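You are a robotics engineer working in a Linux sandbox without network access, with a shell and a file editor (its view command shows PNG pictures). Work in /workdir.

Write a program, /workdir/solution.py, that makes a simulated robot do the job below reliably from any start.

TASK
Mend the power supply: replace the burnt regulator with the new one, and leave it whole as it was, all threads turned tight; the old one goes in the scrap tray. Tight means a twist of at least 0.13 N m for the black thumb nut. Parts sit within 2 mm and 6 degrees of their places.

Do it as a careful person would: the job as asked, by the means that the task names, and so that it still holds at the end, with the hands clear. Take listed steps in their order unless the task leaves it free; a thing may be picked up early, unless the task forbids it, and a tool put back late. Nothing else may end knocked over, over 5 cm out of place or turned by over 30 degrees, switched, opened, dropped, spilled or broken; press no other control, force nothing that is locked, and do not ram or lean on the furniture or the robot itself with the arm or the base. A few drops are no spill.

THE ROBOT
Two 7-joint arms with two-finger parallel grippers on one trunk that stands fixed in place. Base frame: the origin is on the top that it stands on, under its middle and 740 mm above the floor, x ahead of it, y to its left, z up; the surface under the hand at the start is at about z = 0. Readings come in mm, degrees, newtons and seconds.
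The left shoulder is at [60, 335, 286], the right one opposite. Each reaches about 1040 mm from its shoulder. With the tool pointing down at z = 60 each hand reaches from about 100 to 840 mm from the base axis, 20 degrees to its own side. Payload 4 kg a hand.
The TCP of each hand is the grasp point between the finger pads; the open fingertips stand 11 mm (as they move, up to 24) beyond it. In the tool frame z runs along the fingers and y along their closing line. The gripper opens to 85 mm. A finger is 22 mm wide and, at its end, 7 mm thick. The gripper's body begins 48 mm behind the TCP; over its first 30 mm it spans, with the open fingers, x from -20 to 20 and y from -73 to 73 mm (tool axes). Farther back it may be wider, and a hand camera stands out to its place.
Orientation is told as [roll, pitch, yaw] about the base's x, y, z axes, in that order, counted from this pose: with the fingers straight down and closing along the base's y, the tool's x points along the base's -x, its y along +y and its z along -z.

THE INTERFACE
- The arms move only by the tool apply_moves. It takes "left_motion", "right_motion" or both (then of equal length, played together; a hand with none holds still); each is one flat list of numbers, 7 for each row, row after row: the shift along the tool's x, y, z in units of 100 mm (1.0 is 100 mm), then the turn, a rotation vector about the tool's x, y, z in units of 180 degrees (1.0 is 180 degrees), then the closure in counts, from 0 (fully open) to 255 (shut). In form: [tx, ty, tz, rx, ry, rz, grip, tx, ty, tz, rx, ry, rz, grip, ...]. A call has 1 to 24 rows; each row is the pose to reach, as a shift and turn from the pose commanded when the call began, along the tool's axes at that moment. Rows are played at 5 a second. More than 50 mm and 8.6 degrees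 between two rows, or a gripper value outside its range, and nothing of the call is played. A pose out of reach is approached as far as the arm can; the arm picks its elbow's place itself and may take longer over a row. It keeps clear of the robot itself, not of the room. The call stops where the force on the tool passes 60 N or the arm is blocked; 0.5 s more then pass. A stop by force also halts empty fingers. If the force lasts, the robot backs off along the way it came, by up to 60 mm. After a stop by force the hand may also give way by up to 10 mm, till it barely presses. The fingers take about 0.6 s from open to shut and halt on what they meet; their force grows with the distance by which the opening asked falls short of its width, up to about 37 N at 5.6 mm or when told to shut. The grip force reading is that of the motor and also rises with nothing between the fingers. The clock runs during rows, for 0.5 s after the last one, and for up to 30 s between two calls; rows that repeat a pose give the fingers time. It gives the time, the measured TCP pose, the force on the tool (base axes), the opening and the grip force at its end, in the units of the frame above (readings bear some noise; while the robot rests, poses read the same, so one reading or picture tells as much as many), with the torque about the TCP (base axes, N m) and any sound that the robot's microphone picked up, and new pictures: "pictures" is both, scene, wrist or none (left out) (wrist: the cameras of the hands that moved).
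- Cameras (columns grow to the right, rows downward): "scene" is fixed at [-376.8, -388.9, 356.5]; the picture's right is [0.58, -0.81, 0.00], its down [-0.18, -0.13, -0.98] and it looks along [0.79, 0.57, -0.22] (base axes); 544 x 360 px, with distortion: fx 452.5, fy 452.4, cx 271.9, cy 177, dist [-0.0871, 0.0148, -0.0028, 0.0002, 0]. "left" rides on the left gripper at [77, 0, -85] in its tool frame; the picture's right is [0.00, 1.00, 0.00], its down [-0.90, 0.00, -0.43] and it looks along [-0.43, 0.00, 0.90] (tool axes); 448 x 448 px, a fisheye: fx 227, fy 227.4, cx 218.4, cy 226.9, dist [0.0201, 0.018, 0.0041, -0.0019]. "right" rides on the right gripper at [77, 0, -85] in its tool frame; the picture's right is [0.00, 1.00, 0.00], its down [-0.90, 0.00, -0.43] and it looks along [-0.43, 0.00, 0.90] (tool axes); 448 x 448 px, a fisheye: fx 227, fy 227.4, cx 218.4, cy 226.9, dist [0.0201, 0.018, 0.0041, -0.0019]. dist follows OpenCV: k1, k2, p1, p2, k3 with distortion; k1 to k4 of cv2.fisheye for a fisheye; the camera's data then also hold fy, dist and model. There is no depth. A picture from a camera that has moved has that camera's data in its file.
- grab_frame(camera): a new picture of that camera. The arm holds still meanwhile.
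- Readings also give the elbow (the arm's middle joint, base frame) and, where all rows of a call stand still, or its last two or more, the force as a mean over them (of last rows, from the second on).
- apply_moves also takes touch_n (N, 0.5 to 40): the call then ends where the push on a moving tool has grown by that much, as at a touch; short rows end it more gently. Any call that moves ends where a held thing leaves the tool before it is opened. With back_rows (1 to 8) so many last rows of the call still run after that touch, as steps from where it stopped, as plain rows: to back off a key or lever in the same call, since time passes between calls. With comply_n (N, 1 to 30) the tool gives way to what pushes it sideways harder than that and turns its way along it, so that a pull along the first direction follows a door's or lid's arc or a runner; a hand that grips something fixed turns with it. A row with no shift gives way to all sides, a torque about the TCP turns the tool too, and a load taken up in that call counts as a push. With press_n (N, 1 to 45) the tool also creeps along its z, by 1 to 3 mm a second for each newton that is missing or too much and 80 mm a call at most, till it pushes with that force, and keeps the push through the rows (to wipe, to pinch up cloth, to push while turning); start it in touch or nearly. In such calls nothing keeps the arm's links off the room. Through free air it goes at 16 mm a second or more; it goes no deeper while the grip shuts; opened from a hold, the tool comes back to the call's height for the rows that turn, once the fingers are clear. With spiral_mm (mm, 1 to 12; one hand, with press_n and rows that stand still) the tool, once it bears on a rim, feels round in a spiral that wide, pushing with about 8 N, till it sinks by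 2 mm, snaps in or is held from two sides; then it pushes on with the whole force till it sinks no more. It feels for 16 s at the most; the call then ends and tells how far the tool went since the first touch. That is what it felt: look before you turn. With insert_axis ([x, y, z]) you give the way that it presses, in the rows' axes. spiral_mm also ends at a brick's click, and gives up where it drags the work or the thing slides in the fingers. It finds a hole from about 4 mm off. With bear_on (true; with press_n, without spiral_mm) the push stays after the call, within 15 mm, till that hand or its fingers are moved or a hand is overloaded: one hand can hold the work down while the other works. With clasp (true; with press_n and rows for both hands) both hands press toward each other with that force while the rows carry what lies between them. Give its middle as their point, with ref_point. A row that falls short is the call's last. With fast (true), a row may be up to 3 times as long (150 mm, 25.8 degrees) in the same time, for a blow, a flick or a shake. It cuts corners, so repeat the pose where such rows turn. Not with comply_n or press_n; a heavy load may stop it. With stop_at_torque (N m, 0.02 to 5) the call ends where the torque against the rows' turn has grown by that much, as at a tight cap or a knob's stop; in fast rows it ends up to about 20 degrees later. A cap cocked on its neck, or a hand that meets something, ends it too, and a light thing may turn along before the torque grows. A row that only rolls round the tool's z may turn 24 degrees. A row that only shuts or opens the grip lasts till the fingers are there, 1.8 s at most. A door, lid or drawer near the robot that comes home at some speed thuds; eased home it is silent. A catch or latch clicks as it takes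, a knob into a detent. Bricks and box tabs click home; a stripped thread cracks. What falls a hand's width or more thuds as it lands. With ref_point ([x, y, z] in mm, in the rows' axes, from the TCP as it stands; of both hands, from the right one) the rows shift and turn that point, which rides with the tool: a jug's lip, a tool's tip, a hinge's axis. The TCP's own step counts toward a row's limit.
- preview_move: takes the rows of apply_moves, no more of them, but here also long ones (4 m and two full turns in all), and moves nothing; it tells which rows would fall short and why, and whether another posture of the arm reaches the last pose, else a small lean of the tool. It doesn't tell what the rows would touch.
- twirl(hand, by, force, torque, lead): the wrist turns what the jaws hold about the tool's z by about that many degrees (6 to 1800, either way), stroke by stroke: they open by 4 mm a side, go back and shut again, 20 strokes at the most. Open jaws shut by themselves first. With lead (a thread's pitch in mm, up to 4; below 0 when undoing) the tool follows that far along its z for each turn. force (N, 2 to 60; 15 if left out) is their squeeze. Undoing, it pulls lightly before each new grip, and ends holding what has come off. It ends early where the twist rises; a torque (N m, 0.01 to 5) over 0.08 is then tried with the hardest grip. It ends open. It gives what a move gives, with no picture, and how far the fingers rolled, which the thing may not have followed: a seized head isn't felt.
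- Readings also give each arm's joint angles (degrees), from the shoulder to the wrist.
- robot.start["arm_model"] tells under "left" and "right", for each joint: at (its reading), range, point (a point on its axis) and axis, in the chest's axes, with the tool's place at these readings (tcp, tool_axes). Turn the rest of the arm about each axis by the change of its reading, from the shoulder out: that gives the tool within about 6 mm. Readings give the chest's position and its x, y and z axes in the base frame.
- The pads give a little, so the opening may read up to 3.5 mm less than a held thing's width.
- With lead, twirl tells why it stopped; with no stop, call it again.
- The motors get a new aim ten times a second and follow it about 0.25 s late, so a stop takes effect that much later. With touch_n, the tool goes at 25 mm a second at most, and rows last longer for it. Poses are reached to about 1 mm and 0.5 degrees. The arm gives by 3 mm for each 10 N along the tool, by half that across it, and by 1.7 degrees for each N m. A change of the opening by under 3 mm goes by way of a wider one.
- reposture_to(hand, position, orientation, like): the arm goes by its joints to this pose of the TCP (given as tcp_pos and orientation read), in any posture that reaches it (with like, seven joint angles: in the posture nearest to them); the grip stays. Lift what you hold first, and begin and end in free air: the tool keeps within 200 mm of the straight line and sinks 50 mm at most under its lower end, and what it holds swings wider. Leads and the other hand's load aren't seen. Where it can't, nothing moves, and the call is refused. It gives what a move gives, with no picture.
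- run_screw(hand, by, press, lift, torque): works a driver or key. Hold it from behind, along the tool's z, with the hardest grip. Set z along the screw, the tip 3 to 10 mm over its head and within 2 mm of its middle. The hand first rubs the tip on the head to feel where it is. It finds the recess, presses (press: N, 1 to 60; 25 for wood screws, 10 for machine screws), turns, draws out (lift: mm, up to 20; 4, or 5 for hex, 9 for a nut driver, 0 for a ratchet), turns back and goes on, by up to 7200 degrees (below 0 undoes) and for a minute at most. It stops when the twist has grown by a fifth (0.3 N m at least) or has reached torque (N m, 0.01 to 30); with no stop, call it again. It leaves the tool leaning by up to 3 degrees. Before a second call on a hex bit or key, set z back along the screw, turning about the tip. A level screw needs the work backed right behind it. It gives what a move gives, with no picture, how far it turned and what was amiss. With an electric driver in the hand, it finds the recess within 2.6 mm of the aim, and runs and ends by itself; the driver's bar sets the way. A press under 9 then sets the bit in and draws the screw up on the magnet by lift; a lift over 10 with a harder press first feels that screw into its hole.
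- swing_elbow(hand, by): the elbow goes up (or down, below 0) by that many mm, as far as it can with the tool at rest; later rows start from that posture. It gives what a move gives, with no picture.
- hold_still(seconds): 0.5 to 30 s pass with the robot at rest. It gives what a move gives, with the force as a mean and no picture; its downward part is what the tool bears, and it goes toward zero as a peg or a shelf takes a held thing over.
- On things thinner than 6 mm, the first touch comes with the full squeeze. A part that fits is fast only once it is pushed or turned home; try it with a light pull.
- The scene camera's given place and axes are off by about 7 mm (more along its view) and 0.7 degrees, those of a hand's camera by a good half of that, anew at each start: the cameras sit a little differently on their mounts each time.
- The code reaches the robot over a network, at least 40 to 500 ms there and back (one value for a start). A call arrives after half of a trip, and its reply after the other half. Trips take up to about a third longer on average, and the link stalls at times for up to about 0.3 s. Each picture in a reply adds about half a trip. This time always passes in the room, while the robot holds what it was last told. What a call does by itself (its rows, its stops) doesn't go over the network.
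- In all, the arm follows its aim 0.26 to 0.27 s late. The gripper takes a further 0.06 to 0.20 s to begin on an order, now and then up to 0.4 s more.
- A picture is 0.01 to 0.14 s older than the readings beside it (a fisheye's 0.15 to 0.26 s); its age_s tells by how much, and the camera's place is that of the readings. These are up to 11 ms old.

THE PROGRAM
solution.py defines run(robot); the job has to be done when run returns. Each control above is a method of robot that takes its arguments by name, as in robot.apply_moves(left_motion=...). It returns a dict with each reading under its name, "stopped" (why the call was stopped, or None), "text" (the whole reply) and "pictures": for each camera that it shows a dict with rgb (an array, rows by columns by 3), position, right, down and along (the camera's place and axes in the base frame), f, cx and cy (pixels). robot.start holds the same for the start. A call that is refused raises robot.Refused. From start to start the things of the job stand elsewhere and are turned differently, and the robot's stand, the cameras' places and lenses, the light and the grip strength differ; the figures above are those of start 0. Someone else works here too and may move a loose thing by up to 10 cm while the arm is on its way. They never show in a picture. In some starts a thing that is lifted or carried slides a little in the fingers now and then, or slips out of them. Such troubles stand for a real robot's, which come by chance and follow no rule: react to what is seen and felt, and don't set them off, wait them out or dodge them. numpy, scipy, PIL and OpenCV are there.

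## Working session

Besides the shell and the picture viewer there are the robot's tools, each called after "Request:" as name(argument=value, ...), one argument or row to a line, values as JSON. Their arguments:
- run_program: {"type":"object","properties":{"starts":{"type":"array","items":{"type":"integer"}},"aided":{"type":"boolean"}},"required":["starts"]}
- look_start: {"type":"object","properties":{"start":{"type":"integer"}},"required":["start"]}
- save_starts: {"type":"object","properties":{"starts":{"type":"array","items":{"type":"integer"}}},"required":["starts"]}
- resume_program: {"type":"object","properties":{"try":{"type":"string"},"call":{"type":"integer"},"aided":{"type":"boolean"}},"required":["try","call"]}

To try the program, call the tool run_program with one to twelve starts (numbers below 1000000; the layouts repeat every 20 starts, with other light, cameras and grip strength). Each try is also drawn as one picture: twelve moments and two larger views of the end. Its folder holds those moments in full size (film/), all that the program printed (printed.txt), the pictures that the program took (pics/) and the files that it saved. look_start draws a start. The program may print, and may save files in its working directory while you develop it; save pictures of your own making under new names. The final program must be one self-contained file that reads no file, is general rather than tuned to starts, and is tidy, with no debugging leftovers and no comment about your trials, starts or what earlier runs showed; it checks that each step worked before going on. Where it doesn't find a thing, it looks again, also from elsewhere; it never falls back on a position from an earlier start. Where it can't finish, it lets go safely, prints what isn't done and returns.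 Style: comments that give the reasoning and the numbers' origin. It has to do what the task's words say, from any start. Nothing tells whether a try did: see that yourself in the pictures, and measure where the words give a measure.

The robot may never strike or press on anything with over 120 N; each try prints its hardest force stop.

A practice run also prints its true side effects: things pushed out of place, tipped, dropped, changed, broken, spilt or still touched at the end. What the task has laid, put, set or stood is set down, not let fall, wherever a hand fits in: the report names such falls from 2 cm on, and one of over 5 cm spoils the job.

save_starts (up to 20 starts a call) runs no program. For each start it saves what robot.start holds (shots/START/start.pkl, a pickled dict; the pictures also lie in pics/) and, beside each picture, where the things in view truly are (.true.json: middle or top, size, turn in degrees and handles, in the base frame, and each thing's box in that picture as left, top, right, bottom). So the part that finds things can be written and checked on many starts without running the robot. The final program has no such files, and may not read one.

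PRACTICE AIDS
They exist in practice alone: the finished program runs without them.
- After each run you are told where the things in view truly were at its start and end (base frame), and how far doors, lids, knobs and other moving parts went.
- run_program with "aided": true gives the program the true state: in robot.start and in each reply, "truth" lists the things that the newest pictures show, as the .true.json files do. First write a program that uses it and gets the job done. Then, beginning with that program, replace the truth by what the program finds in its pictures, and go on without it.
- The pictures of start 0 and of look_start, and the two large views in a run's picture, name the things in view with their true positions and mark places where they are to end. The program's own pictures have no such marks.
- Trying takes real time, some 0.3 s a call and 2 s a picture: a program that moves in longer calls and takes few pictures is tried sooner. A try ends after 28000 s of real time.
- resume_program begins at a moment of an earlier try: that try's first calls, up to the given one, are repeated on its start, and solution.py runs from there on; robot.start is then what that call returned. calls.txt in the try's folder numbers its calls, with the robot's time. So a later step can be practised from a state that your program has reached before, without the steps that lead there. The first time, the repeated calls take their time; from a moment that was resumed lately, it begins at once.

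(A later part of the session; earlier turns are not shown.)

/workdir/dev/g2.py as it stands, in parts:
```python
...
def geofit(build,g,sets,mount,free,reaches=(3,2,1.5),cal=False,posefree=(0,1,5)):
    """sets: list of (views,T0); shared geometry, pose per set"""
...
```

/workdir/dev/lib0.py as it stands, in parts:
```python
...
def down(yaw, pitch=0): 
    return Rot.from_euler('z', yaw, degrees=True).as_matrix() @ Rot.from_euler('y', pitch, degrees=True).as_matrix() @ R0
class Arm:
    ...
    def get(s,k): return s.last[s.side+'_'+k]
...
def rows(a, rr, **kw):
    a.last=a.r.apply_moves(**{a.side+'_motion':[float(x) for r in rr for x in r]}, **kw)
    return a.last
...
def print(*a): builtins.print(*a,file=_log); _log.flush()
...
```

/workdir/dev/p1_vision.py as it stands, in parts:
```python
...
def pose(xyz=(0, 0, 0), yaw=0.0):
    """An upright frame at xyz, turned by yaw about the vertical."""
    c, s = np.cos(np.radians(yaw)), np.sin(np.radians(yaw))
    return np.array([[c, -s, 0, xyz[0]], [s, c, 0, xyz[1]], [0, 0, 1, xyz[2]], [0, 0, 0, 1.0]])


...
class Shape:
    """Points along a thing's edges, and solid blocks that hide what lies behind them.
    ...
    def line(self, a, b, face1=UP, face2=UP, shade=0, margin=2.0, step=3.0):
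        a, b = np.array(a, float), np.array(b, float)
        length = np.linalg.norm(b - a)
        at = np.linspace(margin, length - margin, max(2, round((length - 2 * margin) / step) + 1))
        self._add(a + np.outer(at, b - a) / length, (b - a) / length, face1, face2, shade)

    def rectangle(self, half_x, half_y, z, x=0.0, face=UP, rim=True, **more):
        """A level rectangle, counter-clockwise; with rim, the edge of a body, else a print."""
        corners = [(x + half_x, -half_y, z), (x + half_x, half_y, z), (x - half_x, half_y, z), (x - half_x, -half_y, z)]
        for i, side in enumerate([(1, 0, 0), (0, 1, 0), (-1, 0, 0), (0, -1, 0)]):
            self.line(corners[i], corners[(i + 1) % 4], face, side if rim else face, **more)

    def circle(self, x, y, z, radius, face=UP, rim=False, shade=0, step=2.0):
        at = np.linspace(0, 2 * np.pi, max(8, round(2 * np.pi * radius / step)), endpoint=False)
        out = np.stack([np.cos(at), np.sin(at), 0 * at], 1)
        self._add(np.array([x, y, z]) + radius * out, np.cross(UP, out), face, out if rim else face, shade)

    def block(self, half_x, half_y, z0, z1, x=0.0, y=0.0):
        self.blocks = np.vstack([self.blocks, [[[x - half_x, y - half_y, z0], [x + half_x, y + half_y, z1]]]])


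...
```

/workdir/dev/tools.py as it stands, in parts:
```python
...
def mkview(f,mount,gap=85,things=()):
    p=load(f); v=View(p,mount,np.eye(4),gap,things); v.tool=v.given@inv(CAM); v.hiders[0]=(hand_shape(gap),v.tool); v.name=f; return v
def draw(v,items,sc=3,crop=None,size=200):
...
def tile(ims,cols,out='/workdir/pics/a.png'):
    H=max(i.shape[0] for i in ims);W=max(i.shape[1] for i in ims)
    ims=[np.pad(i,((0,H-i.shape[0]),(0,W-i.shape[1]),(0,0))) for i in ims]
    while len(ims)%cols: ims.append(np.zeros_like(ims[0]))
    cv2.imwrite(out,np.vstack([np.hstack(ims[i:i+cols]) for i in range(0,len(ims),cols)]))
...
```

View /workdir/pics/a.png

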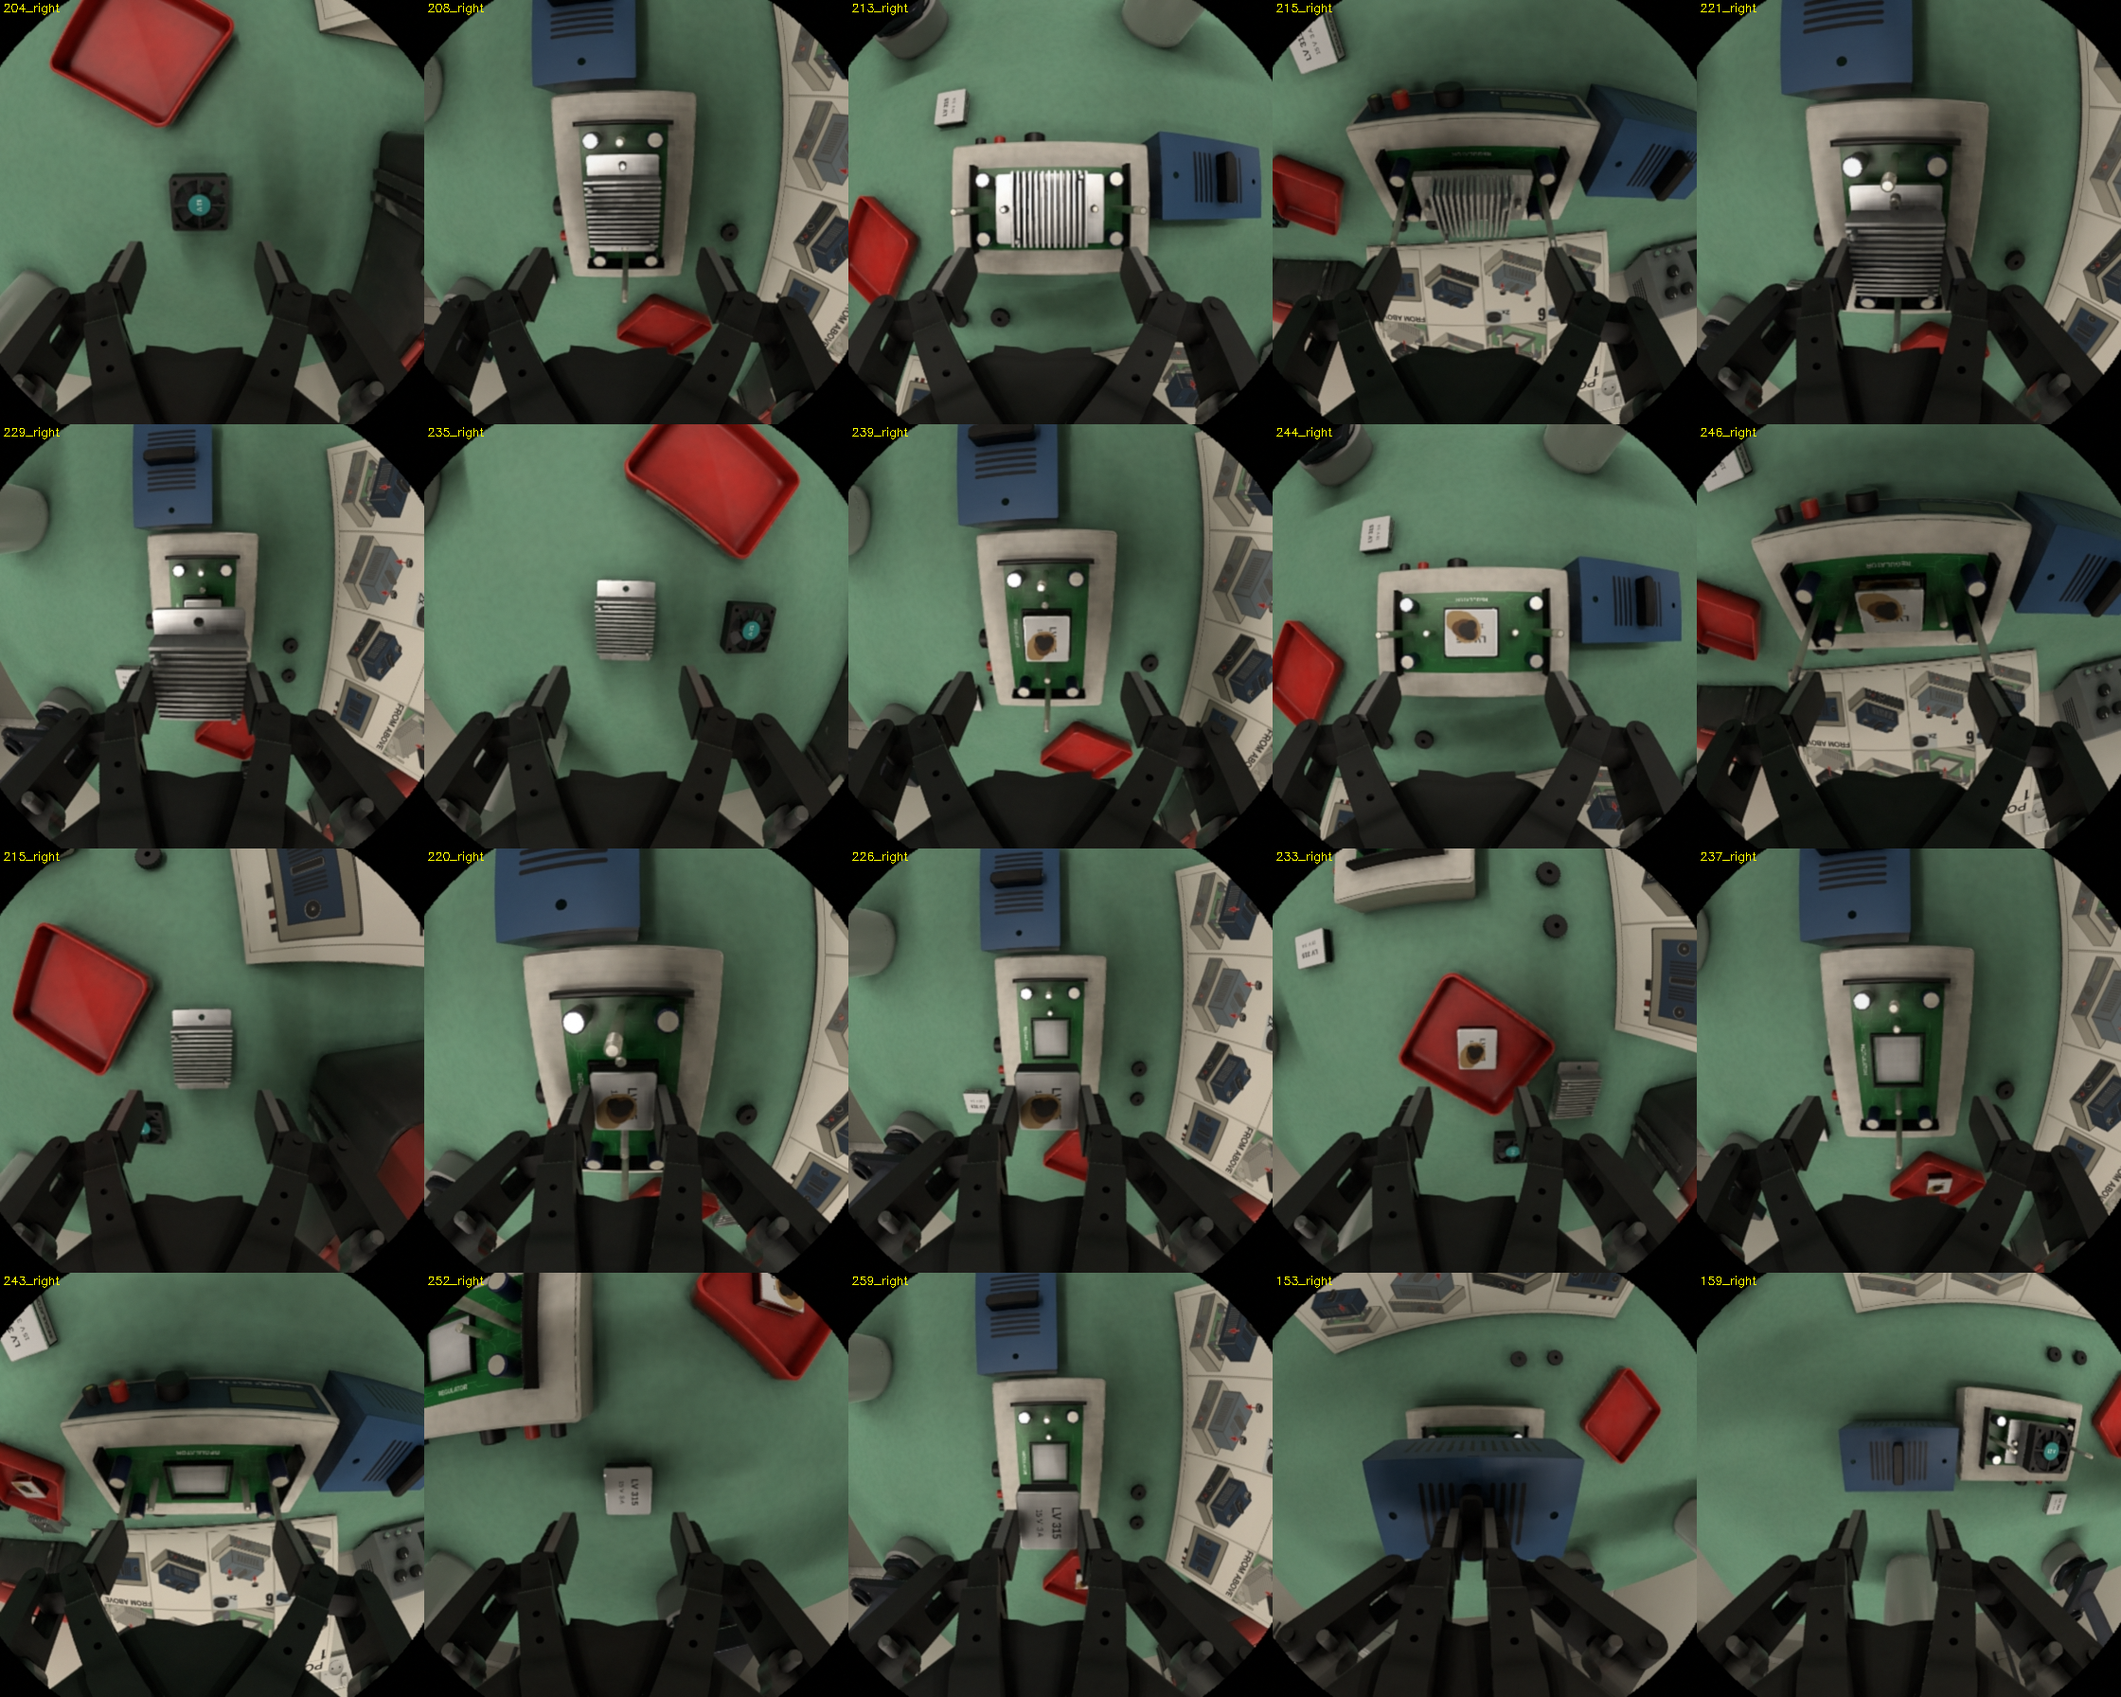

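```bash
cd /workdir/dev; cat > g3.py <<'E'
from g2 import *
m=np.array([4.4,3.1,2.45,0.57,0,0.29])
V=lambda n,gap=85:mkview(f'../runs/{n[:3]}_start0/pics/{n[4:]}_right.png',m,gap)
def fan(g):
    s=Shape(); s.rectangle(g['h'],g['h'],g['z'],margin=5); s.rectangle(g['hb'],g['hb'],0,face=(0,0,-1),margin=5); s.block(24,24,0.5,14.5)
    s.circle(0,0,g['lz'],g['lr'],shade=1)
    s.circle(0,0,g['z'],g['rr'],shade=-1,step=4)
    for x in(-1,1):
        for y in(-1,1): s.circle(x*g['hx'],y*g['hx'],g['z'],g['hr'],shade=-1)
    return s
def sink(g):
    s=Shape(); s.block(38.5,24.5,0.5,4.5); s.block(24,24.5,4,20)
    for sg in(-1,1):
        s.line((sg*g['px'],-25*sg,g['pz']),(sg*g['px'],25*sg,g['pz']),UP,(sg,0,0),margin=4)
        s.line((sg*g['px'],-25*sg,0),(sg*g['px'],25*sg,0),(0,0,-1),(sg,0,0),margin=4)
        for sy in(-1,1): s.line((sg*27,sy*g['py'],g['pz']),(sg*36,sy*g['py'],g['pz']),UP,(0,sy,0),margin=0)
        s.circle(sg*g['hx'],0,g['pz'],g['hr'],shade=-1)
    for k in range(-6,7):
        x=k*g['fp']
        s.line((x+g['ft'],-16,g['fz']),(x+g['ft'],16,g['fz']),shade=1,margin=0,step=16); s.line((x-g['ft'],16,g['fz']),(x-g['ft'],-16,g['fz']),shade=1,margin=0,step=16)
    return s
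def reg(g):
    s=Shape(); s.rectangle(g['hx'],g['hy'],g['z'],shade=1,margin=3); s.rectangle(g['bx'],g['by'],0,face=(0,0,-1),margin=3); s.block(19.5,17.5,0.5,13.5); return s
def nut(g):
    s=Shape(); s.circle(0,0,g['z'],g['r'],rim=True,shade=-1); s.circle(0,0,g['zb'],g['r'],face=(0,0,-1),rim=True,shade=-1); s.block(7,7,1,11); s.circle(0,0,12,g['hr'],shade=-1);return s
def tray(g):
    s=Shape(); s.rectangle(g['hx'],g['hy'],g['z'],margin=12,step=5); s.rectangle(g['ix'],g['iy'],g['z'],margin=12,step=5,rim=False); return s
ims=[]
def go(b,g,sets,free,size=160,**k):
    s,Ts=geofit(b,g,sets,m,free.split(),**k)
    for (vs,_),T in zip(sets,Ts):
        for v in vs[:2]: ims.append(draw(v,[(s,T)],480//size,size=size))
C=lambda z:pose((291,147,z),-99.8)
go(fan,dict(h=25,hb=25,z=15,lz=15,lr=9.7,rr=22.5,hx=20,hr=2.2),[([V('010/204'),V('010/235')],pose((329,-231,0),-99.8)),([V('009/169'),V('009/174'),V('009/164'),V('009/180'),V('009/185')],C(83))],'h hb lz lr rr hx hr',reaches=(5,3,2,1.5))
go(sink,dict(px=39,py=25,pz=5.5,hx=32,hr=3,fp=4,ft=0.8,fz=21),[([V('011/215')],pose((410,-160,0),-99.8)),([V('010/208'),V('010/213'),V('010/215')],C(62))],'px py pz hx hr fp ft fz',reaches=(2.5,2,1.5))
go(reg,dict(hx=20,hy=18,z=14,bx=20,by=18),[([V('011/252'),V('010/213'),V('010/244')],pose((160,57,0),171))],'hx hy bx by',reaches=(5,3,2),size=120)
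go(nut,dict(r=11,z=11,zb=1,hr=2.5),[([V('011/233'),V('012/339'),V('012/336'),V('010/244'),V('011/237')],pose((399,18.5,0),0))],'r z zb hr',reaches=(4,3,2),size=80)
go(tray,dict(hx=60,hy=50,z=26,ix=57,iy=47),[([V('011/215'),V('011/233'),V('004/000'),V('010/204')],pose((307,-84,0),-44))],'hx hy z ix iy',reaches=(4,3,2),size=240)
tile(ims,4)
E
python3 g3.py
```

```text
{'h': 24.82, 'hb': 24.96, 'lz': 15.12, 'lr': 9.6, 'rr': 22.5, 'hx': 19.96, 'hr': 1.79} mount [4.4  3.1  2.45 0.57 0.   0.29] rms 0.24
 poses [[330.41, -227.62, 0.0, -99.94], [291.29, 146.81, 83.0, -99.72]]
{'px': 39.06, 'py': 24.96, 'pz': 5.29, 'hx': 32.09, 'hr': 2.64, 'fp': 4.02, 'ft': 1.01, 'fz': 20.3} mount [4.4  3.1  2.45 0.57 0.   0.29] rms 0.22
 poses [[409.9, -160.09, 0.0, -99.78], [290.72, 147.16, 62.0, -99.74]]
{'hx': 19.93, 'hy': 17.96, 'bx': 20.02, 'by': 17.26} mount [4.4  3.1  2.45 0.57 0.   0.29] rms 0.19
 poses [[160.27, 56.98, 0.0, 170.68]]
{'r': 11.38, 'z': 8.31, 'zb': 6.08, 'hr': 2.24} mount [4.4  3.1  2.45 0.57 0.   0.29] rms 0.27
 poses [[398.77, 18.27, 0.0, 0.02]]
{'hx': 59.78, 'hy': 49.37, 'z': 25.43, 'ix': 57.28, 'iy': 47.29} mount [4.4  3.1  2.45 0.57 0.   0.29] rms 0.25
 poses [[307.38, -84.07, 0.0, -43.84]]
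```

View /workdir/pics/a.png

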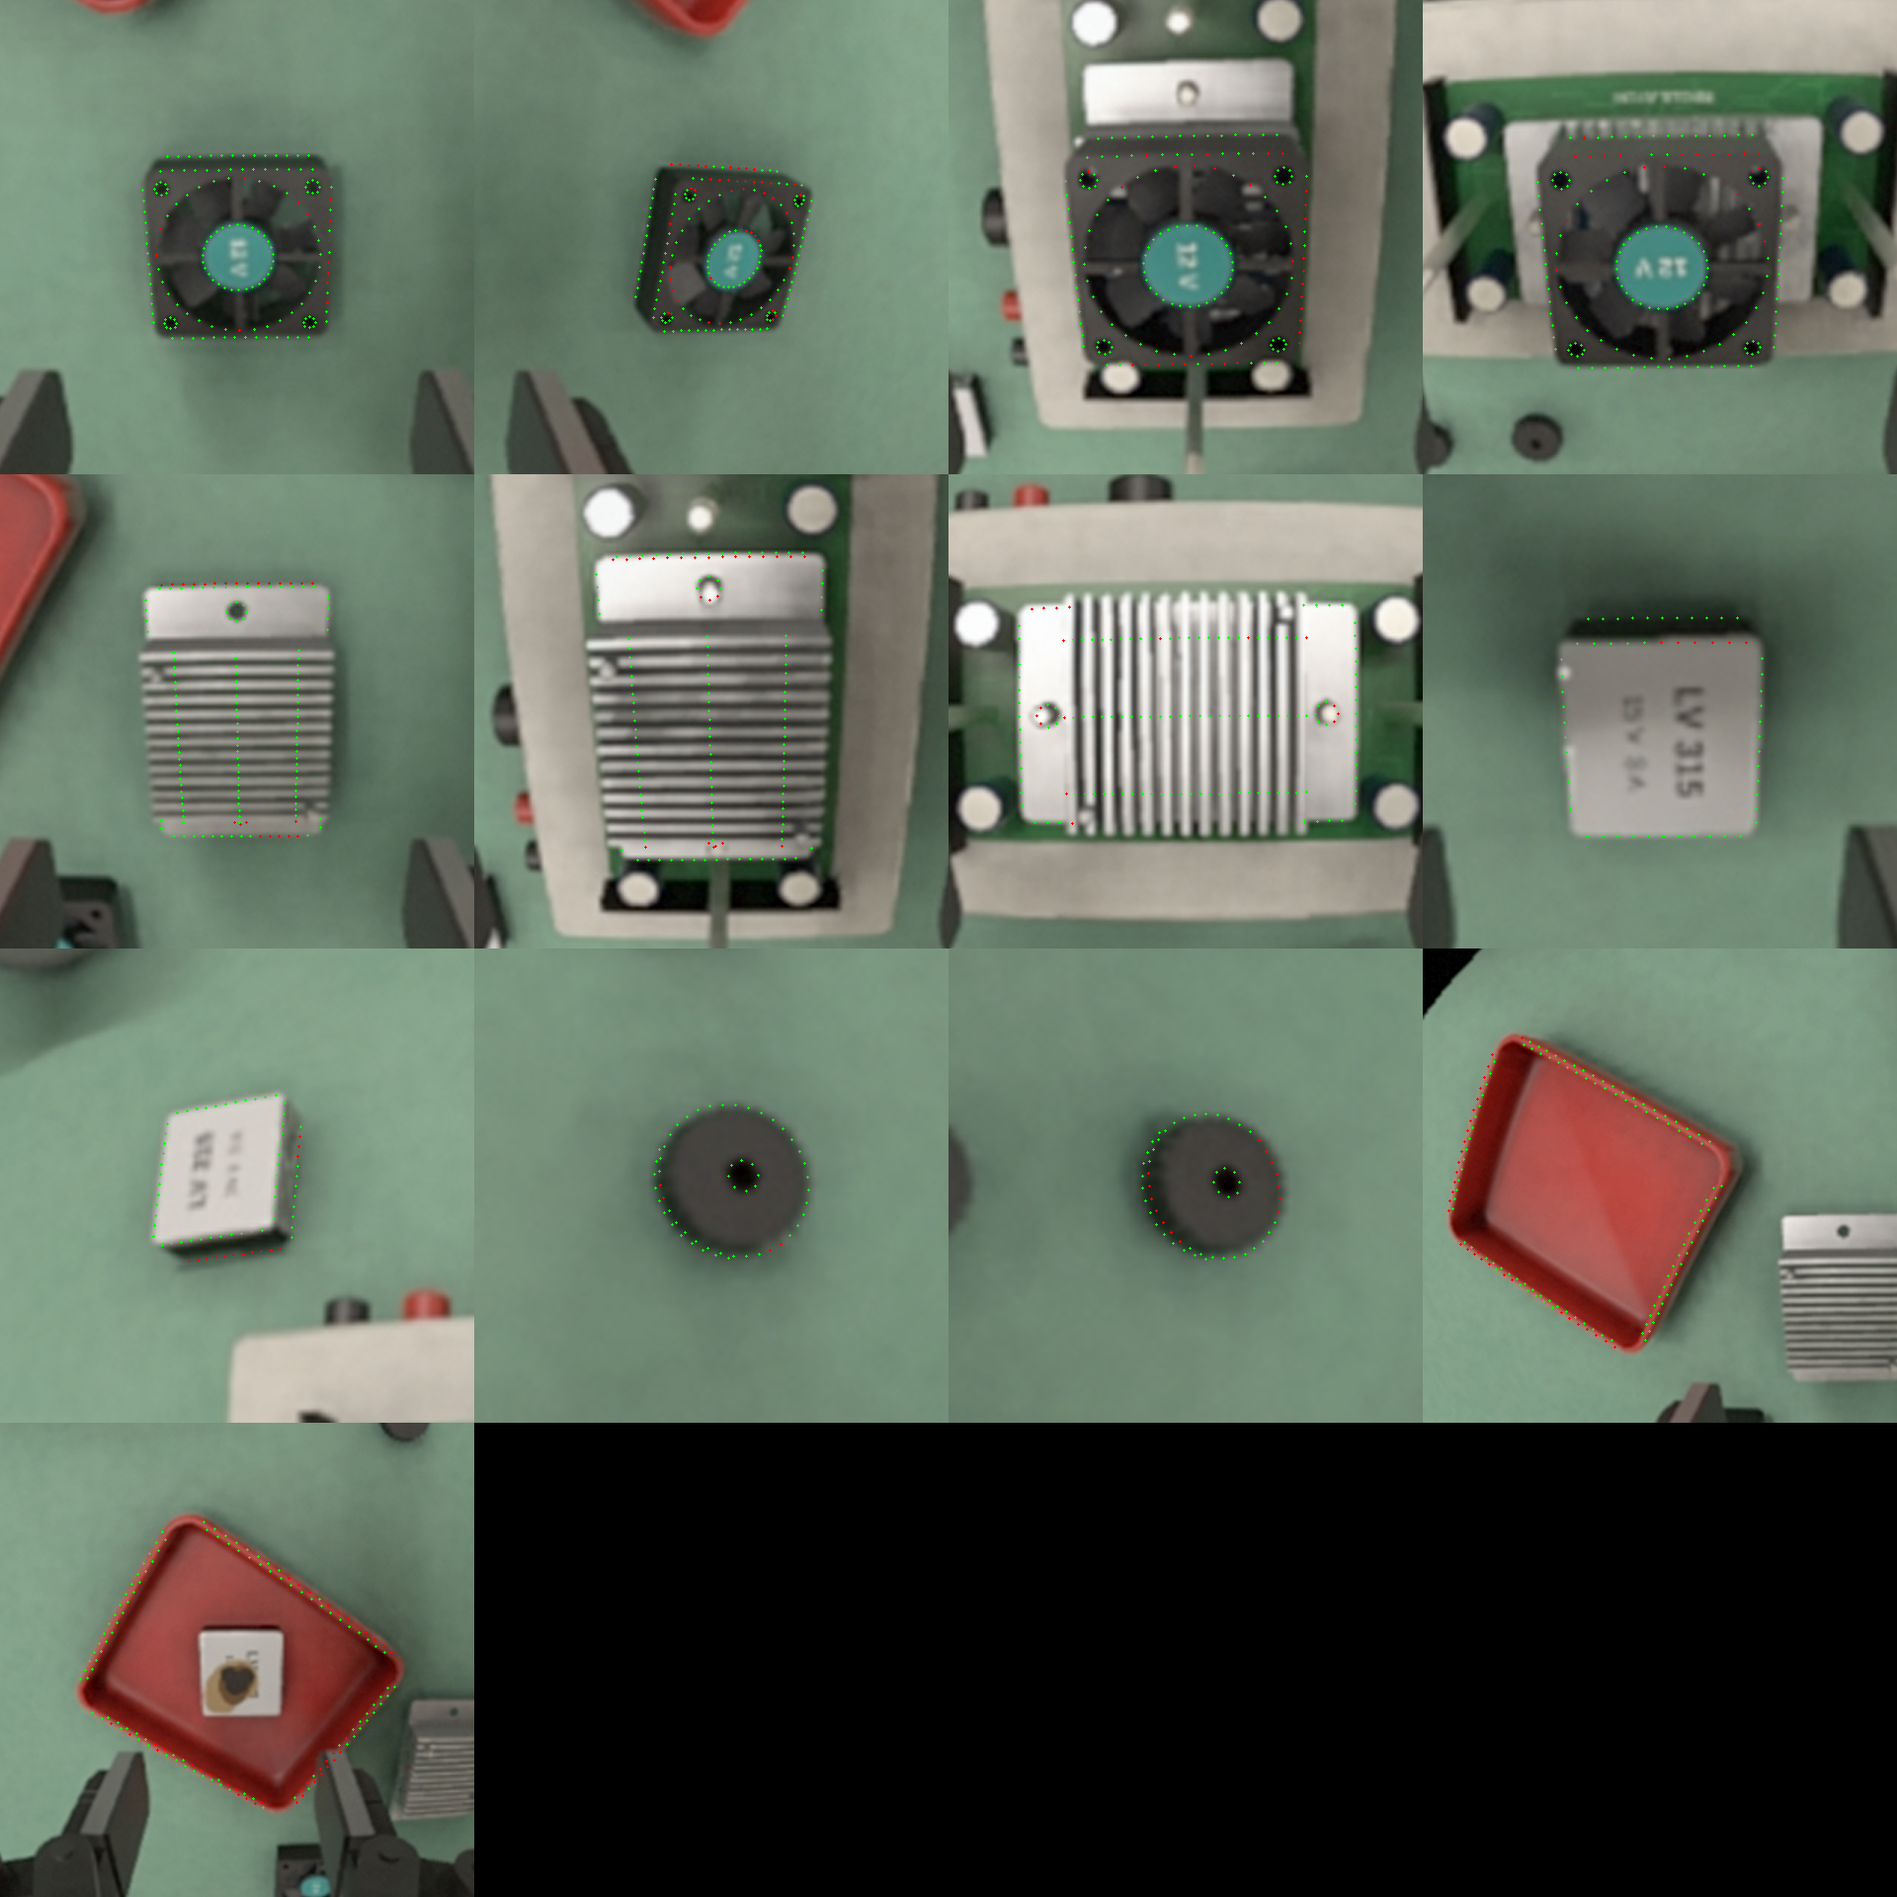

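```bash
cd /workdir; cat > dev/e9.py <<'E'
def run(robot):
    a=Arm(robot,'right')
    def e(tag): print(tag,(np.array(a.get('tcp_pos'))-a.p).round(2),a.get('orientation'),a.get('joint angles'),a.last['t'])
    p=np.array([291,147,220.]); a.go(p,down(-100)); e('arrive')
    for i in range(3): a.go(); e('same')
    for i in range(10): a.go(a.p+[0.3,0,0]); e('x+')
    for i in range(10): a.go(a.p-[0.3,0,0]); e('x-')
    for i in range(12): a.go(a.p-[0,0,3]); e('z-')
    for i in range(6): a.go(a.p+[0,0,6]); e('z+')
    for d in ([30,0,0],[-30,0,0],[0,30,0],[0,-30,0],[0,0,30],[0,0,30]):
        a.go(p+d); a.go(p); e(f'from {d}')
    for i in range(4): a.go(a.p-[0,0,8],step=2,touch_n=4) ; a.p=p-[0,0,8*(i+1)]; a.R=down(-100); e('touch')
    a.go(p); 
    b=np.degrees(np.arctan2(147+335,291-60)); a.go(p,down(b-180-95)); e('w=-95')
    for ang in (-190,190,-190,190):
        n=8; rr=[[0,0,0,0,0,ang*i/n/180,0] for i in range(1,n+1)]; rows(a,rr); e(f'roll {ang}')
    for k in range(4):
        rr=[[0,0,0,0,0,-47.5*i/2/180,0] for i in (1,2)]; rows(a,rr); e('roll part')
    for n in (4,3):
      for ang in (190,-190):
        try:
            rr=[[0,0,0,0,0,ang*i/n/180,0] for i in range(1,n+1)]; rows(a,rr,fast=True); e(f'fast {n} {ang}')
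        except robot.Refused as x: print(x)
    rr=[[0,0,0,0,0,0,255]]+[[0,0,0,0,0,190*i/8/180,255] for i in range(1,9)]+[[0,0,0,0,0,190/180,210]]+[[0,0,0,0,0,190*i/8/180,210] for i in range(7,-1,-1)]
    rows(a,rr); e('full'); rows(a,rr); e('full')
    print(a.last['text'])
    r=robot.preview_move(right_motion=[1.0,0,0,0,0,0,0, 3.0,0,0,0,0,0,0, 0,-8,0,0,0,0,0, 0,0,1,0,0,0,0]); print({k:v for k,v in r.items() if k!='pictures'})
    r=robot.preview_move(right_motion=[0,0,0,0,0,1.5,0]); print({k:v for k,v in r.items() if k!='pictures'})
    r=robot.preview_move(right_motion=[0,0,0,0,0,0.7,0,0,0,0,0,0,1.4,0,0,0,0,0,0,2.1,0]); print({k:v for k,v in r.items() if k!='pictures'})
    r=robot.preview_move(right_motion=[0,0,0,0,0,0.2,0]); print({k:v for k,v in r.items() if k!='pictures'})
E
cat dev/lib0.py dev/e9.py > solution.py
```

```text
(no output)
```

Request:
run_program(
  starts=[0,1],
)

```text
start 0: the program ran to its end; ended at 89 s after 78 calls; force stops 0; side effects: none; picture: runs/013_start0/film.png
truly, at the start (base frame, mm): power supply case middle [285.0, 149.0, 55.0], turned -100.0 degrees; regulator middle [160.0, 57.0, 7.0], turned 171.0 degrees; supply cover middle [290.0, 148.0, 84.0], turned -100.0 degrees; black thumb nut middle [299.0, 199.0, 109.0], turned -100.0 degrees; black thumb nut middle [282.0, 96.0, 109.0], turned -100.0 degrees; scrap tray top [307.0, -84.0, 4.0], turned -44.0 degrees; oscilloscope scale knob middle [574.0, 531.0, 115.0], turned to 0.0 degrees (shut 0.0, open 270.0); oscilloscope time knob middle [576.0, 489.0, 115.0], turned to 0.0 degrees (shut 0.0, open 270.0); oscilloscope level knob middle [575.0, 511.0, 72.0], turned to 0.0 degrees (shut 0.0, open 270.0); scrap tray middle [307.0, -84.0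, 13.0], turned -44.0 degrees; fifth socket switch middle [756.0, 435.0, 337.0], turned to -7.0 degrees (shut -7.0, open 7.0); power supply leaflet middle [565.0, 116.0, 133.0], turned -93.0 degrees; sixth socket switch middle [756.0, 405.0, 337.0], turned to 7.0 degrees (shut -7.0, open 7.0); oscilloscope middle [644.0, 620.0, 80.0], turned -87.0 degrees; oscilloscope power button middle [569.0, 741.0, 19.0], slid to -0.0 (shut 0.0, open 2.0); tool box lid middle [613.0, -380.0, 167.0], turned to -0.0 degrees (shut 0.0, open 105.0)
truly, at the end (base frame, mm): power supply case middle [285.0, 149.0, 55.0], turned -100.0 degrees; regulator middle [160.0, 57.0, 7.0], turned 171.0 degrees; supply cover middle [290.0, 148.0, 84.0], turned -100.0 degrees; black thumb nut middle [299.0, 199.0, 109.0], turned -100.0 degrees; black thumb nut middle [282.0, 96.0, 109.0], turned -100.0 degrees; scrap tray top [307.0, -84.0, 4.0], turned -44.0 degrees; oscilloscope scale knob middle [574.0, 531.0, 115.0], turned to 0.0 degrees (shut 0.0, open 270.0); oscilloscope time knob middle [576.0, 489.0, 115.0], turned to 0.0 degrees (shut 0.0, open 270.0); oscilloscope level knob middle [575.0, 511.0, 72.0], turned to 0.0 degrees (shut 0.0, open 270.0); fifth socket switch middle [756.0, 435.0, 337.0], turned to -7.0 degrees (shut -7.0, open 7.0); power supply leaflet middle [565.0, 116.0, 133.0], turned -93.0 degrees; sixth socket switch middle [756.0, 405.0, 337.0], turned to 7.0 degrees (shut -7.0, open 7.0); scrap tray middle [307.0, -84.0, 13.0], turned -44.0 degrees; oscilloscope middle [644.0, 620.0, 80.0], turned -87.0 degrees; oscilloscope power button middle [569.0, 741.0, 19.0], slid to -0.0 (shut 0.0, open 2.0)
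truly, parts that move: oscilloscope scale knob turns from 0 (shut) to 270 (open) degrees: 0 at the start, 0 to 0 on the way, 0 at the end; oscilloscope time knob turns from 0 (shut) to 270 (open) degrees: 0 at the start, 0 to 0 on the way, 0 at the end; oscilloscope level knob turns from 0 (shut) to 270 (open) degrees: 0 at the start, 0 to 0 on the way, 0 at the end; fifth socket switch turns from -7 (shut) to 7 (open) degrees: -7 at the start, -7 to -7 on the way, -7 at the end; sixth socket switch turns from -7 (shut) to 7 (open) degrees: 7 at the start, 7 to 7 on the way, 7 at the end; oscilloscope power button slides from 0 (shut) to 2 (open) mm: -0 at the start, -0 to -0 on the way, -0 at the end; tool box lid turns from 0 (shut) to 105 (open) degrees: -0 at the start, -0 to -0 on the way, -0 at the end

start 1: the program ran to its end; ended at 101 s after 78 calls; force stops 0; side effects: none; picture: runs/013_start1/film.png
truly, at the start (base frame, mm): power supply case middle [274.0, 233.0, 55.0], turned -92.0 degrees; regulator middle [354.0, 48.0, 7.0], turned -39.0 degrees; supply cover middle [280.0, 233.0, 84.0], turned -92.0 degrees; black thumb nut middle [282.0, 285.0, 109.0], turned -92.0 degrees; black thumb nut middle [278.0, 181.0, 109.0], turned -92.0 degrees; scrap tray top [434.0, -160.0, 4.0], turned -90.0 degrees; power supply leaflet middle [537.0, 183.0, 133.0], turned -88.0 degrees; oscilloscope scale knob middle [674.0, 531.0, 115.0], turned to 0.0 degrees (shut 0.0, open 270.0); oscilloscope time knob middle [676.0, 489.0, 115.0], turned to 0.0 degrees (shut 0.0, open 270.0); scrap tray middle [434.0, -160.0, 13.0], turned -90.0 degrees; oscilloscope level knob middle [675.0, 511.0, 72.0], turned to 0.0 degrees (shut 0.0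, open 270.0); oscilloscope middle [744.0, 620.0, 80.0], turned -87.0 degrees
truly, at the end (base frame, mm): power supply case middle [274.0, 233.0, 55.0], turned -92.0 degrees; regulator middle [354.0, 48.0, 7.0], turned -39.0 degrees; supply cover middle [280.0, 233.0, 84.0], turned -92.0 degrees; black thumb nut middle [282.0, 285.0, 109.0], turned -92.0 degrees; black thumb nut middle [278.0, 181.0, 109.0], turned -92.0 degrees; scrap tray top [434.0, -160.0, 4.0], turned -90.0 degrees; power supply leaflet middle [537.0, 183.0, 133.0], turned -88.0 degrees; oscilloscope scale knob middle [674.0, 531.0, 115.0], turned to 0.0 degrees (shut 0.0, open 270.0); oscilloscope time knob middle [676.0, 489.0, 115.0], turned to 0.0 degrees (shut 0.0, open 270.0); oscilloscope level knob middle [675.0, 511.0, 72.0], turned to 0.0 degrees (shut 0.0, open 270.0); scrap tray middle [434.0, -160.0, 13.0], turned -90.0 degrees; oscilloscope middle [744.0, 620.0, 80.0], turned -87.0 degrees
truly, parts that move: oscilloscope scale knob turns from 0 (shut) to 270 (open) degrees: 0 at the start, 0 to 0 on the way, 0 at the end; oscilloscope time knob turns from 0 (shut) to 270 (open) degrees: 0 at the start, 0 to 0 on the way, 0 at the end; oscilloscope level knob turns from 0 (shut) to 270 (open) degrees: 0 at the start, 0 to 0 on the way, 0 at the end
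```

```bash
cd /workdir; ls runs | tail -3; cat runs/013_start0/log.txt | cut -c1-900
```

```text
012_start0
013_start0
013_start1
arrive [ 0.   1.  -1.5] [0.3, -0.1, -100.0] [72.6, 34.1, 14.5, 76.3, -8.2, 70.6, 22.3] 3.2
same [-0.1  1.1  0. ] [0.3, 0.1, -99.8] [72.5, 33.9, 14.5, 76.3, -8.2, 70.6, 22.5] 4.0
same [-0.1  1.  -0.2] [0.3, 0.1, -99.8] [72.5, 34.0, 14.5, 76.3, -8.2, 70.6, 22.5] 4.9
same [-0.1  1.  -0.2] [0.3, 0.1, -99.8] [72.5, 34.0, 14.5, 76.3, -8.2, 70.6, 22.5] 5.7
x+ [ 0.3  1.6 -0.1] [0.3, 0.1, -99.8] [72.5, 34.1, 14.5, 76.1, -8.3, 70.7, 22.5] 6.5
x+ [-0.1  1.6 -0.2] [0.3, 0.1, -99.8] [72.5, 34.1, 14.5, 76.1, -8.3, 70.7, 22.5] 7.3
x+ [ 0.4  0.6 -0.3] [0.3, 0.1, -99.8] [72.4, 34.0, 14.5, 76.3, -8.3, 70.6, 22.6] 8.1
x+ [ 0.8  1.5 -0.1] [0.3, 0.1, -99.8] [72.3, 34.1, 14.4, 76.0, -8.3, 70.7, 22.7] 8.9
x+ [ 0.4  1.4 -0.3] [0.3, 0.1, -99.8] [72.3, 34.1, 14.4, 76.0, -8.3, 70.7, 22.7] 9.7
x+ [0.1 0.3 0.2] [0.3, 0.1, -99.8] [72.3, 34.0, 14.4, 76.3, -8.2, 70.5, 22.7] 10.6
x+ [-0.3  0.4 -0.3] [0.3, 0.1, -99.8] [72.3, 34.0, 14.4, 76.2, -8.2, 70.6, 22.7] 11.4
x+ [ 0.3  1.1 -0.1] [0.3, 0.1, -99.8] [72.2, 34.1, 14.4, 76.0, -8.3, 70.7, 22.7] 12.2
x+ [0.1 1.1 0.3] [0.3, 0.1, -99.8] [72.2, 34.1, 14.4, 75.9, -8.2, 70.8, 22.7] 13.0
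x+ [0.5 0.2 0.5] [0.3, 0.1, -99.8] [72.1, 34.0, 14.4, 76.0, -8.2, 70.8, 22.8] 13.8
x- [-0.   1.3 -0.5] [0.3, 0.1, -99.8] [72.2, 34.2, 14.4, 76.0, -8.2, 70.7, 22.7] 14.6
x- [-0.1  0.8  0.5] [0.3, 0.1, -99.8] [72.2, 34.1, 14.4, 76.0, -8.2, 70.8, 22.7] 15.4
x- [-0.3  0.7  0.6] [0.3, 0.1, -99.8] [72.3, 34.0, 14.4, 76.1, -8.2, 70.7, 22.6] 16.2
x- [-0.4  1.4  0.7] [0.3, 0.1, -99.8] [72.3, 34.1, 14.4, 76.0, -8.2, 70.8, 22.5] 17.0
x- [-1.4  0.3  0.2] [0.3, 0.1, -99.8] [72.4, 33.9, 14.3, 76.4, -8.2, 70.6, 22.5] 17.9
x- [-1.1  0.4  0.4] [0.3, 0.1, -99.8] [72.4, 33.9, 14.3, 76.4, -8.2, 70.6, 22.5] 18.7
x- [-0.8  0.4  0.3] [0.3, 0.1, -99.8] [72.4, 33.9, 14.3, 76.4, -8.2, 70.6, 22.5] 19.5
x- [-0.5  0.4  0.3] [0.3, 0.1, -99.8] [72.4, 33.9, 14.3, 76.4, -8.2, 70.6, 22.5] 20.3
x- [-1.1 -0.3 -0.2] [0.3, 0.1, -99.8] [72.5, 33.8, 14.3, 76.6, -8.1, 70.4, 22.4] 21.1
x- [-0.4  1.1  0. ] [0.3, 0.1, -99.8] [72.5, 34.0, 14.3, 76.3, -8.2, 70.6, 22.4] 21.9
z- [-0.4  1.2 -0.6] [0.3, 0.0, -99.8] [72.4, 34.2, 14.2, 76.6, -8.2, 70.1, 22.4] 22.7
z- [-0.5 -0.2  0.5] [0.3, 0.1, -99.8] [72.4, 34.1, 14.2, 77.2, -8.2, 69.6, 22.5] 23.5
z- [0.2 0.7 0.1] [0.3, 0.0, -99.8] [72.3, 34.4, 14.1, 77.3, -8.2, 69.2, 22.5] 24.4
z- [0.4 0.4 0. ] [0.3, 0.1, -99.8] [72.3, 34.5, 14.1, 77.6, -8.2, 68.7, 22.6] 25.2
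z- [ 1.2  1.1 -0.2] [0.3, 0.1, -99.8] [72.2, 34.8, 14.0, 77.7, -8.3, 68.3, 22.6] 26.0
z- [ 0.2  0.4 -0.3] [0.2, 0.1, -99.8] [72.9, 34.9, 15.2, 78.3, -9.1, 67.9, 23.2] 26.8
z- [-0.8 -0.2 -0.4] [0.3, 0.0, -99.8] [73.0, 35.0, 15.1, 78.8, -9.0, 67.3, 23.2] 27.6
z- [-0.4  0.2 -0.6] [0.3, 0.1, -99.8] [72.9, 35.2, 15.0, 79.1, -9.1, 66.8, 23.2] 28.4
z- [-1.4 -0.2  0.2] [0.3, 0.1, -99.8] [73.0, 35.2, 15.0, 79.5, -9.1, 66.4, 23.2] 29.2
z- [-1.2 -0.2 -0.6] [0.3, 0.0, -99.8] [73.0, 35.5, 14.9, 79.7, -9.1, 65.9, 23.2] 30.0
z- [-0.6 -1.1 -0.6] [0.3, 0.0, -99.8] [72.8, 35.6, 14.8, 80.2, -9.2, 65.4, 23.3] 30.9
z- [ 0.6 -0.3 -0.7] [0.3, 0.0, -99.8] [72.7, 35.9, 14.7, 80.1, -9.2, 65.0, 23.4] 31.7
z+ [-0.2  0.3  0.2] [0.3, 0.1, -99.8] [72.8, 35.5, 14.7, 79.6, -9.0, 65.9, 23.2] 32.5
z+ [ 0.8  0.5 -0.3] [0.3, 0.1, -99.8] [72.6, 35.3, 14.7, 78.8, -8.9, 66.9, 23.2] 33.3
z+ [-0.4  1.1 -0.4] [0.3, 0.1, -99.8] [72.8, 34.9, 14.7, 78.3, -8.8, 67.7, 22.9] 34.1
z+ [ 1.   0.9 -1.5] [0.3, 0.1, -99.8] [72.6, 34.7, 14.7, 77.7, -8.7, 68.6, 23.0] 35.0
z+ [-0.2  1.3 -1. ] [0.3, 0.1, -99.8] [72.7, 34.3, 14.7, 77.1, -8.5, 69.5, 22.7] 35.8
z+ [-0.1  1.1 -0.5] [0.3, 0.1, -99.8] [72.7, 34.0, 14.7, 76.4, -8.4, 70.5, 22.6] 36.6
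from [30, 0, 0] [-0.1 -0.1 -1.5] [0.2, 0.1, -100.3] [73.1, 34.0, 15.6, 76.7, -9.0, 70.4, 22.7] 38.2
from [-30, 0, 0] [-0.6 -0.4 -2.9] [-0.1, 0.0, -100.2] [72.5, 34.0, 14.7, 76.8, -8.8, 70.3, 22.6] 39.8
from [0, 30, 0] [-0.5 -1.5 -0.3] [0.0, 0.2, -100.1] [72.1, 33.6, 14.1, 77.0, -8.3, 70.2, 22.3] 41.5
from [0, -30, 0] [-0.2 -2.4  0.1] [0.0, 0.1, -100.2] [72.7, 33.6, 15.2, 77.0, -8.8, 70.4, 22.8] 43.9
from [0, 0, 30] [-0.7  0.4  0.2] [0.0, 0.0, -100.2] [72.4, 33.9, 14.4, 76.3, -8.5, 70.7, 22.3] 46.3
from [0, 0, 30] [-0.6  1.5 -2.6] [0.0, 0.0, -100.2] [73.0, 34.2, 15.5, 76.5, -9.2, 70.5, 22.8] 47.9
touch [ 0.6  0.9 -0.2] [0.0, 0.1, -100.2] [72.9, 34.5, 15.4, 77.1, -9.2, 69.6, 23.0] 49.3
touch [-0.9  0.2 -1.1] [0.0, 0.1, -100.2] [72.9, 34.8, 15.2, 78.3, -9.3, 68.0, 23.0] 50.7
touch [ 0.2 -0.8 -0.9] [0.0, 0.1, -100.2] [72.7, 35.2, 15.0, 79.1, -9.3, 66.9, 23.2] 52.2
touch [-0.1  0.5 -0.9] [0.0, 0.0, -100.2] [72.7, 35.8, 14.8, 79.6, -9.4, 65.8, 23.2] 53.6
w=-95 [-0.4  0.5 -1.4] [-0.3, 0.0, 149.2] [87.3, 37.7, 41.9, 77.4, -25.2, 74.0, -75.4] 58.0
roll -190 [-0.3  0.3 -0.6] [0.1, 0.0, -20.5] [31.2, 56.5, -79.4, 74.5, 55.0, 90.0, 57.0] 61.1
roll 190 [-0.4 -0.3 -0.3] [-0.1, 0.2, 149.1] [95.7, 43.8, 61.7, 77.7, -38.1, 80.2, -65.9] 64.2
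roll -190 [1.7 0.7 0.3] [0.3, 0.1, -20.6] [31.0, 56.5, -79.6, 74.3, 55.2, 90.0, 57.1] 67.3
roll 190 [-1.3 -0.1 -0.6] [-0.1, 0.0, 149.4] [95.6, 43.7, 61.4, 77.8, -38.0, 80.1, -65.7] 70.4
roll part [-0.1 -0.1 -1.3] [0.1, 0.2, -163.0] [78.9, 34.9, 25.8, 76.9, -15.0, 71.4, -35.4] 71.6
roll part [ 0.3 -0.5 -0.8] [0.2, -0.1, -115.2] [57.8, 34.5, -10.9, 75.7, 6.7, 70.5, -4.3] 72.8
roll part [ 0.3  0.2 -0.7] [0.2, 0.0, -67.8] [39.8, 41.7, -46.9, 74.9, 30.2, 75.7, 25.8] 74.0
roll part [ 0.5  0.6 -0.2] [0.1, -0.1, -20.3] [31.2, 56.5, -79.5, 74.3, 55.2, 90.1, 57.3] 75.1
row 1 steps farther than a row can; nothing moved
row 1 steps farther than a row can; nothing moved
row 1 steps farther than a row can; nothing moved
row 1 steps farther than a row can; nothing moved
full [ 0.   0.  -0.7] [0.2, 0.2, -20.5] [31.0, 56.4, -79.4, 74.6, 54.9, 89.7, 57.1] 82.5
full [ 0.4 -0.3 -0.8] [0.2, 0.2, -20.5] [30.9, 56.3, -79.4, 74.7, 54.9, 89.6, 57.2] 88.7
t: 88.7
left_tcp_pos: [468.1, 515.1, 325.3]
left_orientation: [0.0, 0.0, 0.0]
left_ft_force: [-0.4, 0.5, 1.1]
left_torque: [-0.03, 0.0, -0.03]
left_finger_gap: 85.4
left_finger_force: 0.0
left_joint angles: [4.6, 21.9, 43.7, 81.0, -15.0, 83.0, -141.1]
left_elbow: [219.9, 323.3, 676.5]
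right_tcp_pos: [291.4, 146.7, 219.2]
right_orientation: [0.2, 0.2, -20.5]
right_ft_force: [0.1, 0.4, 0.2]
right_torque: [0.05, 0.02, -0.02]
right_finger_gap: 14.7
right_finger_force: 0.1
right_joint angles: [30.9, 56.3, -79.4, 74.7, 54.9, 89.6, 57.2]
right_elbow: [362.1, -160.1, 526.5]
right joints allow a turn about the tool's z of: [310.0, -130.0]
chest position: [-0.0, -0.2, 285.8]
chest axes: [[1.0, 0.0, 0.0], [0.0, 1.0, 0.0], [0.0, 0.0, 1.0]]
{'stopped': None, 'text': 'right hand would fall short: row 2, 3, 4 (row 2: the arm would meet the other arm; short by 91.0 mm and 0.0 degrees; another posture of the arm reaches the last pose)', 'right hand would fall short': 'row 2, 3, 4 (row 2: the arm would meet the other arm; short by 91.0 mm and 0.0 degrees; another posture of the arm reaches the last pose)'}
{'stopped': None, 'text': 'every row is in reach', 'every row is in reach': ''}
{'stopped': None, 'text': 'right hand would fall short: row 3 (row 3: joint 6, 7 at its end (1 is at the shoulder); short by 1.0 mm and 57.0 degrees; another posture of the arm reaches the last pose)', 'right hand would fall short': 'row 3 (row 3: joint 6, 7 at its end (1 is at the shoulder); short by 1.0 mm and 57.0 degrees; another posture of the arm reaches the last pose)'}
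{'stopped': None, 'text': 'every row is in reach', 'every row is in reach': ''}
```

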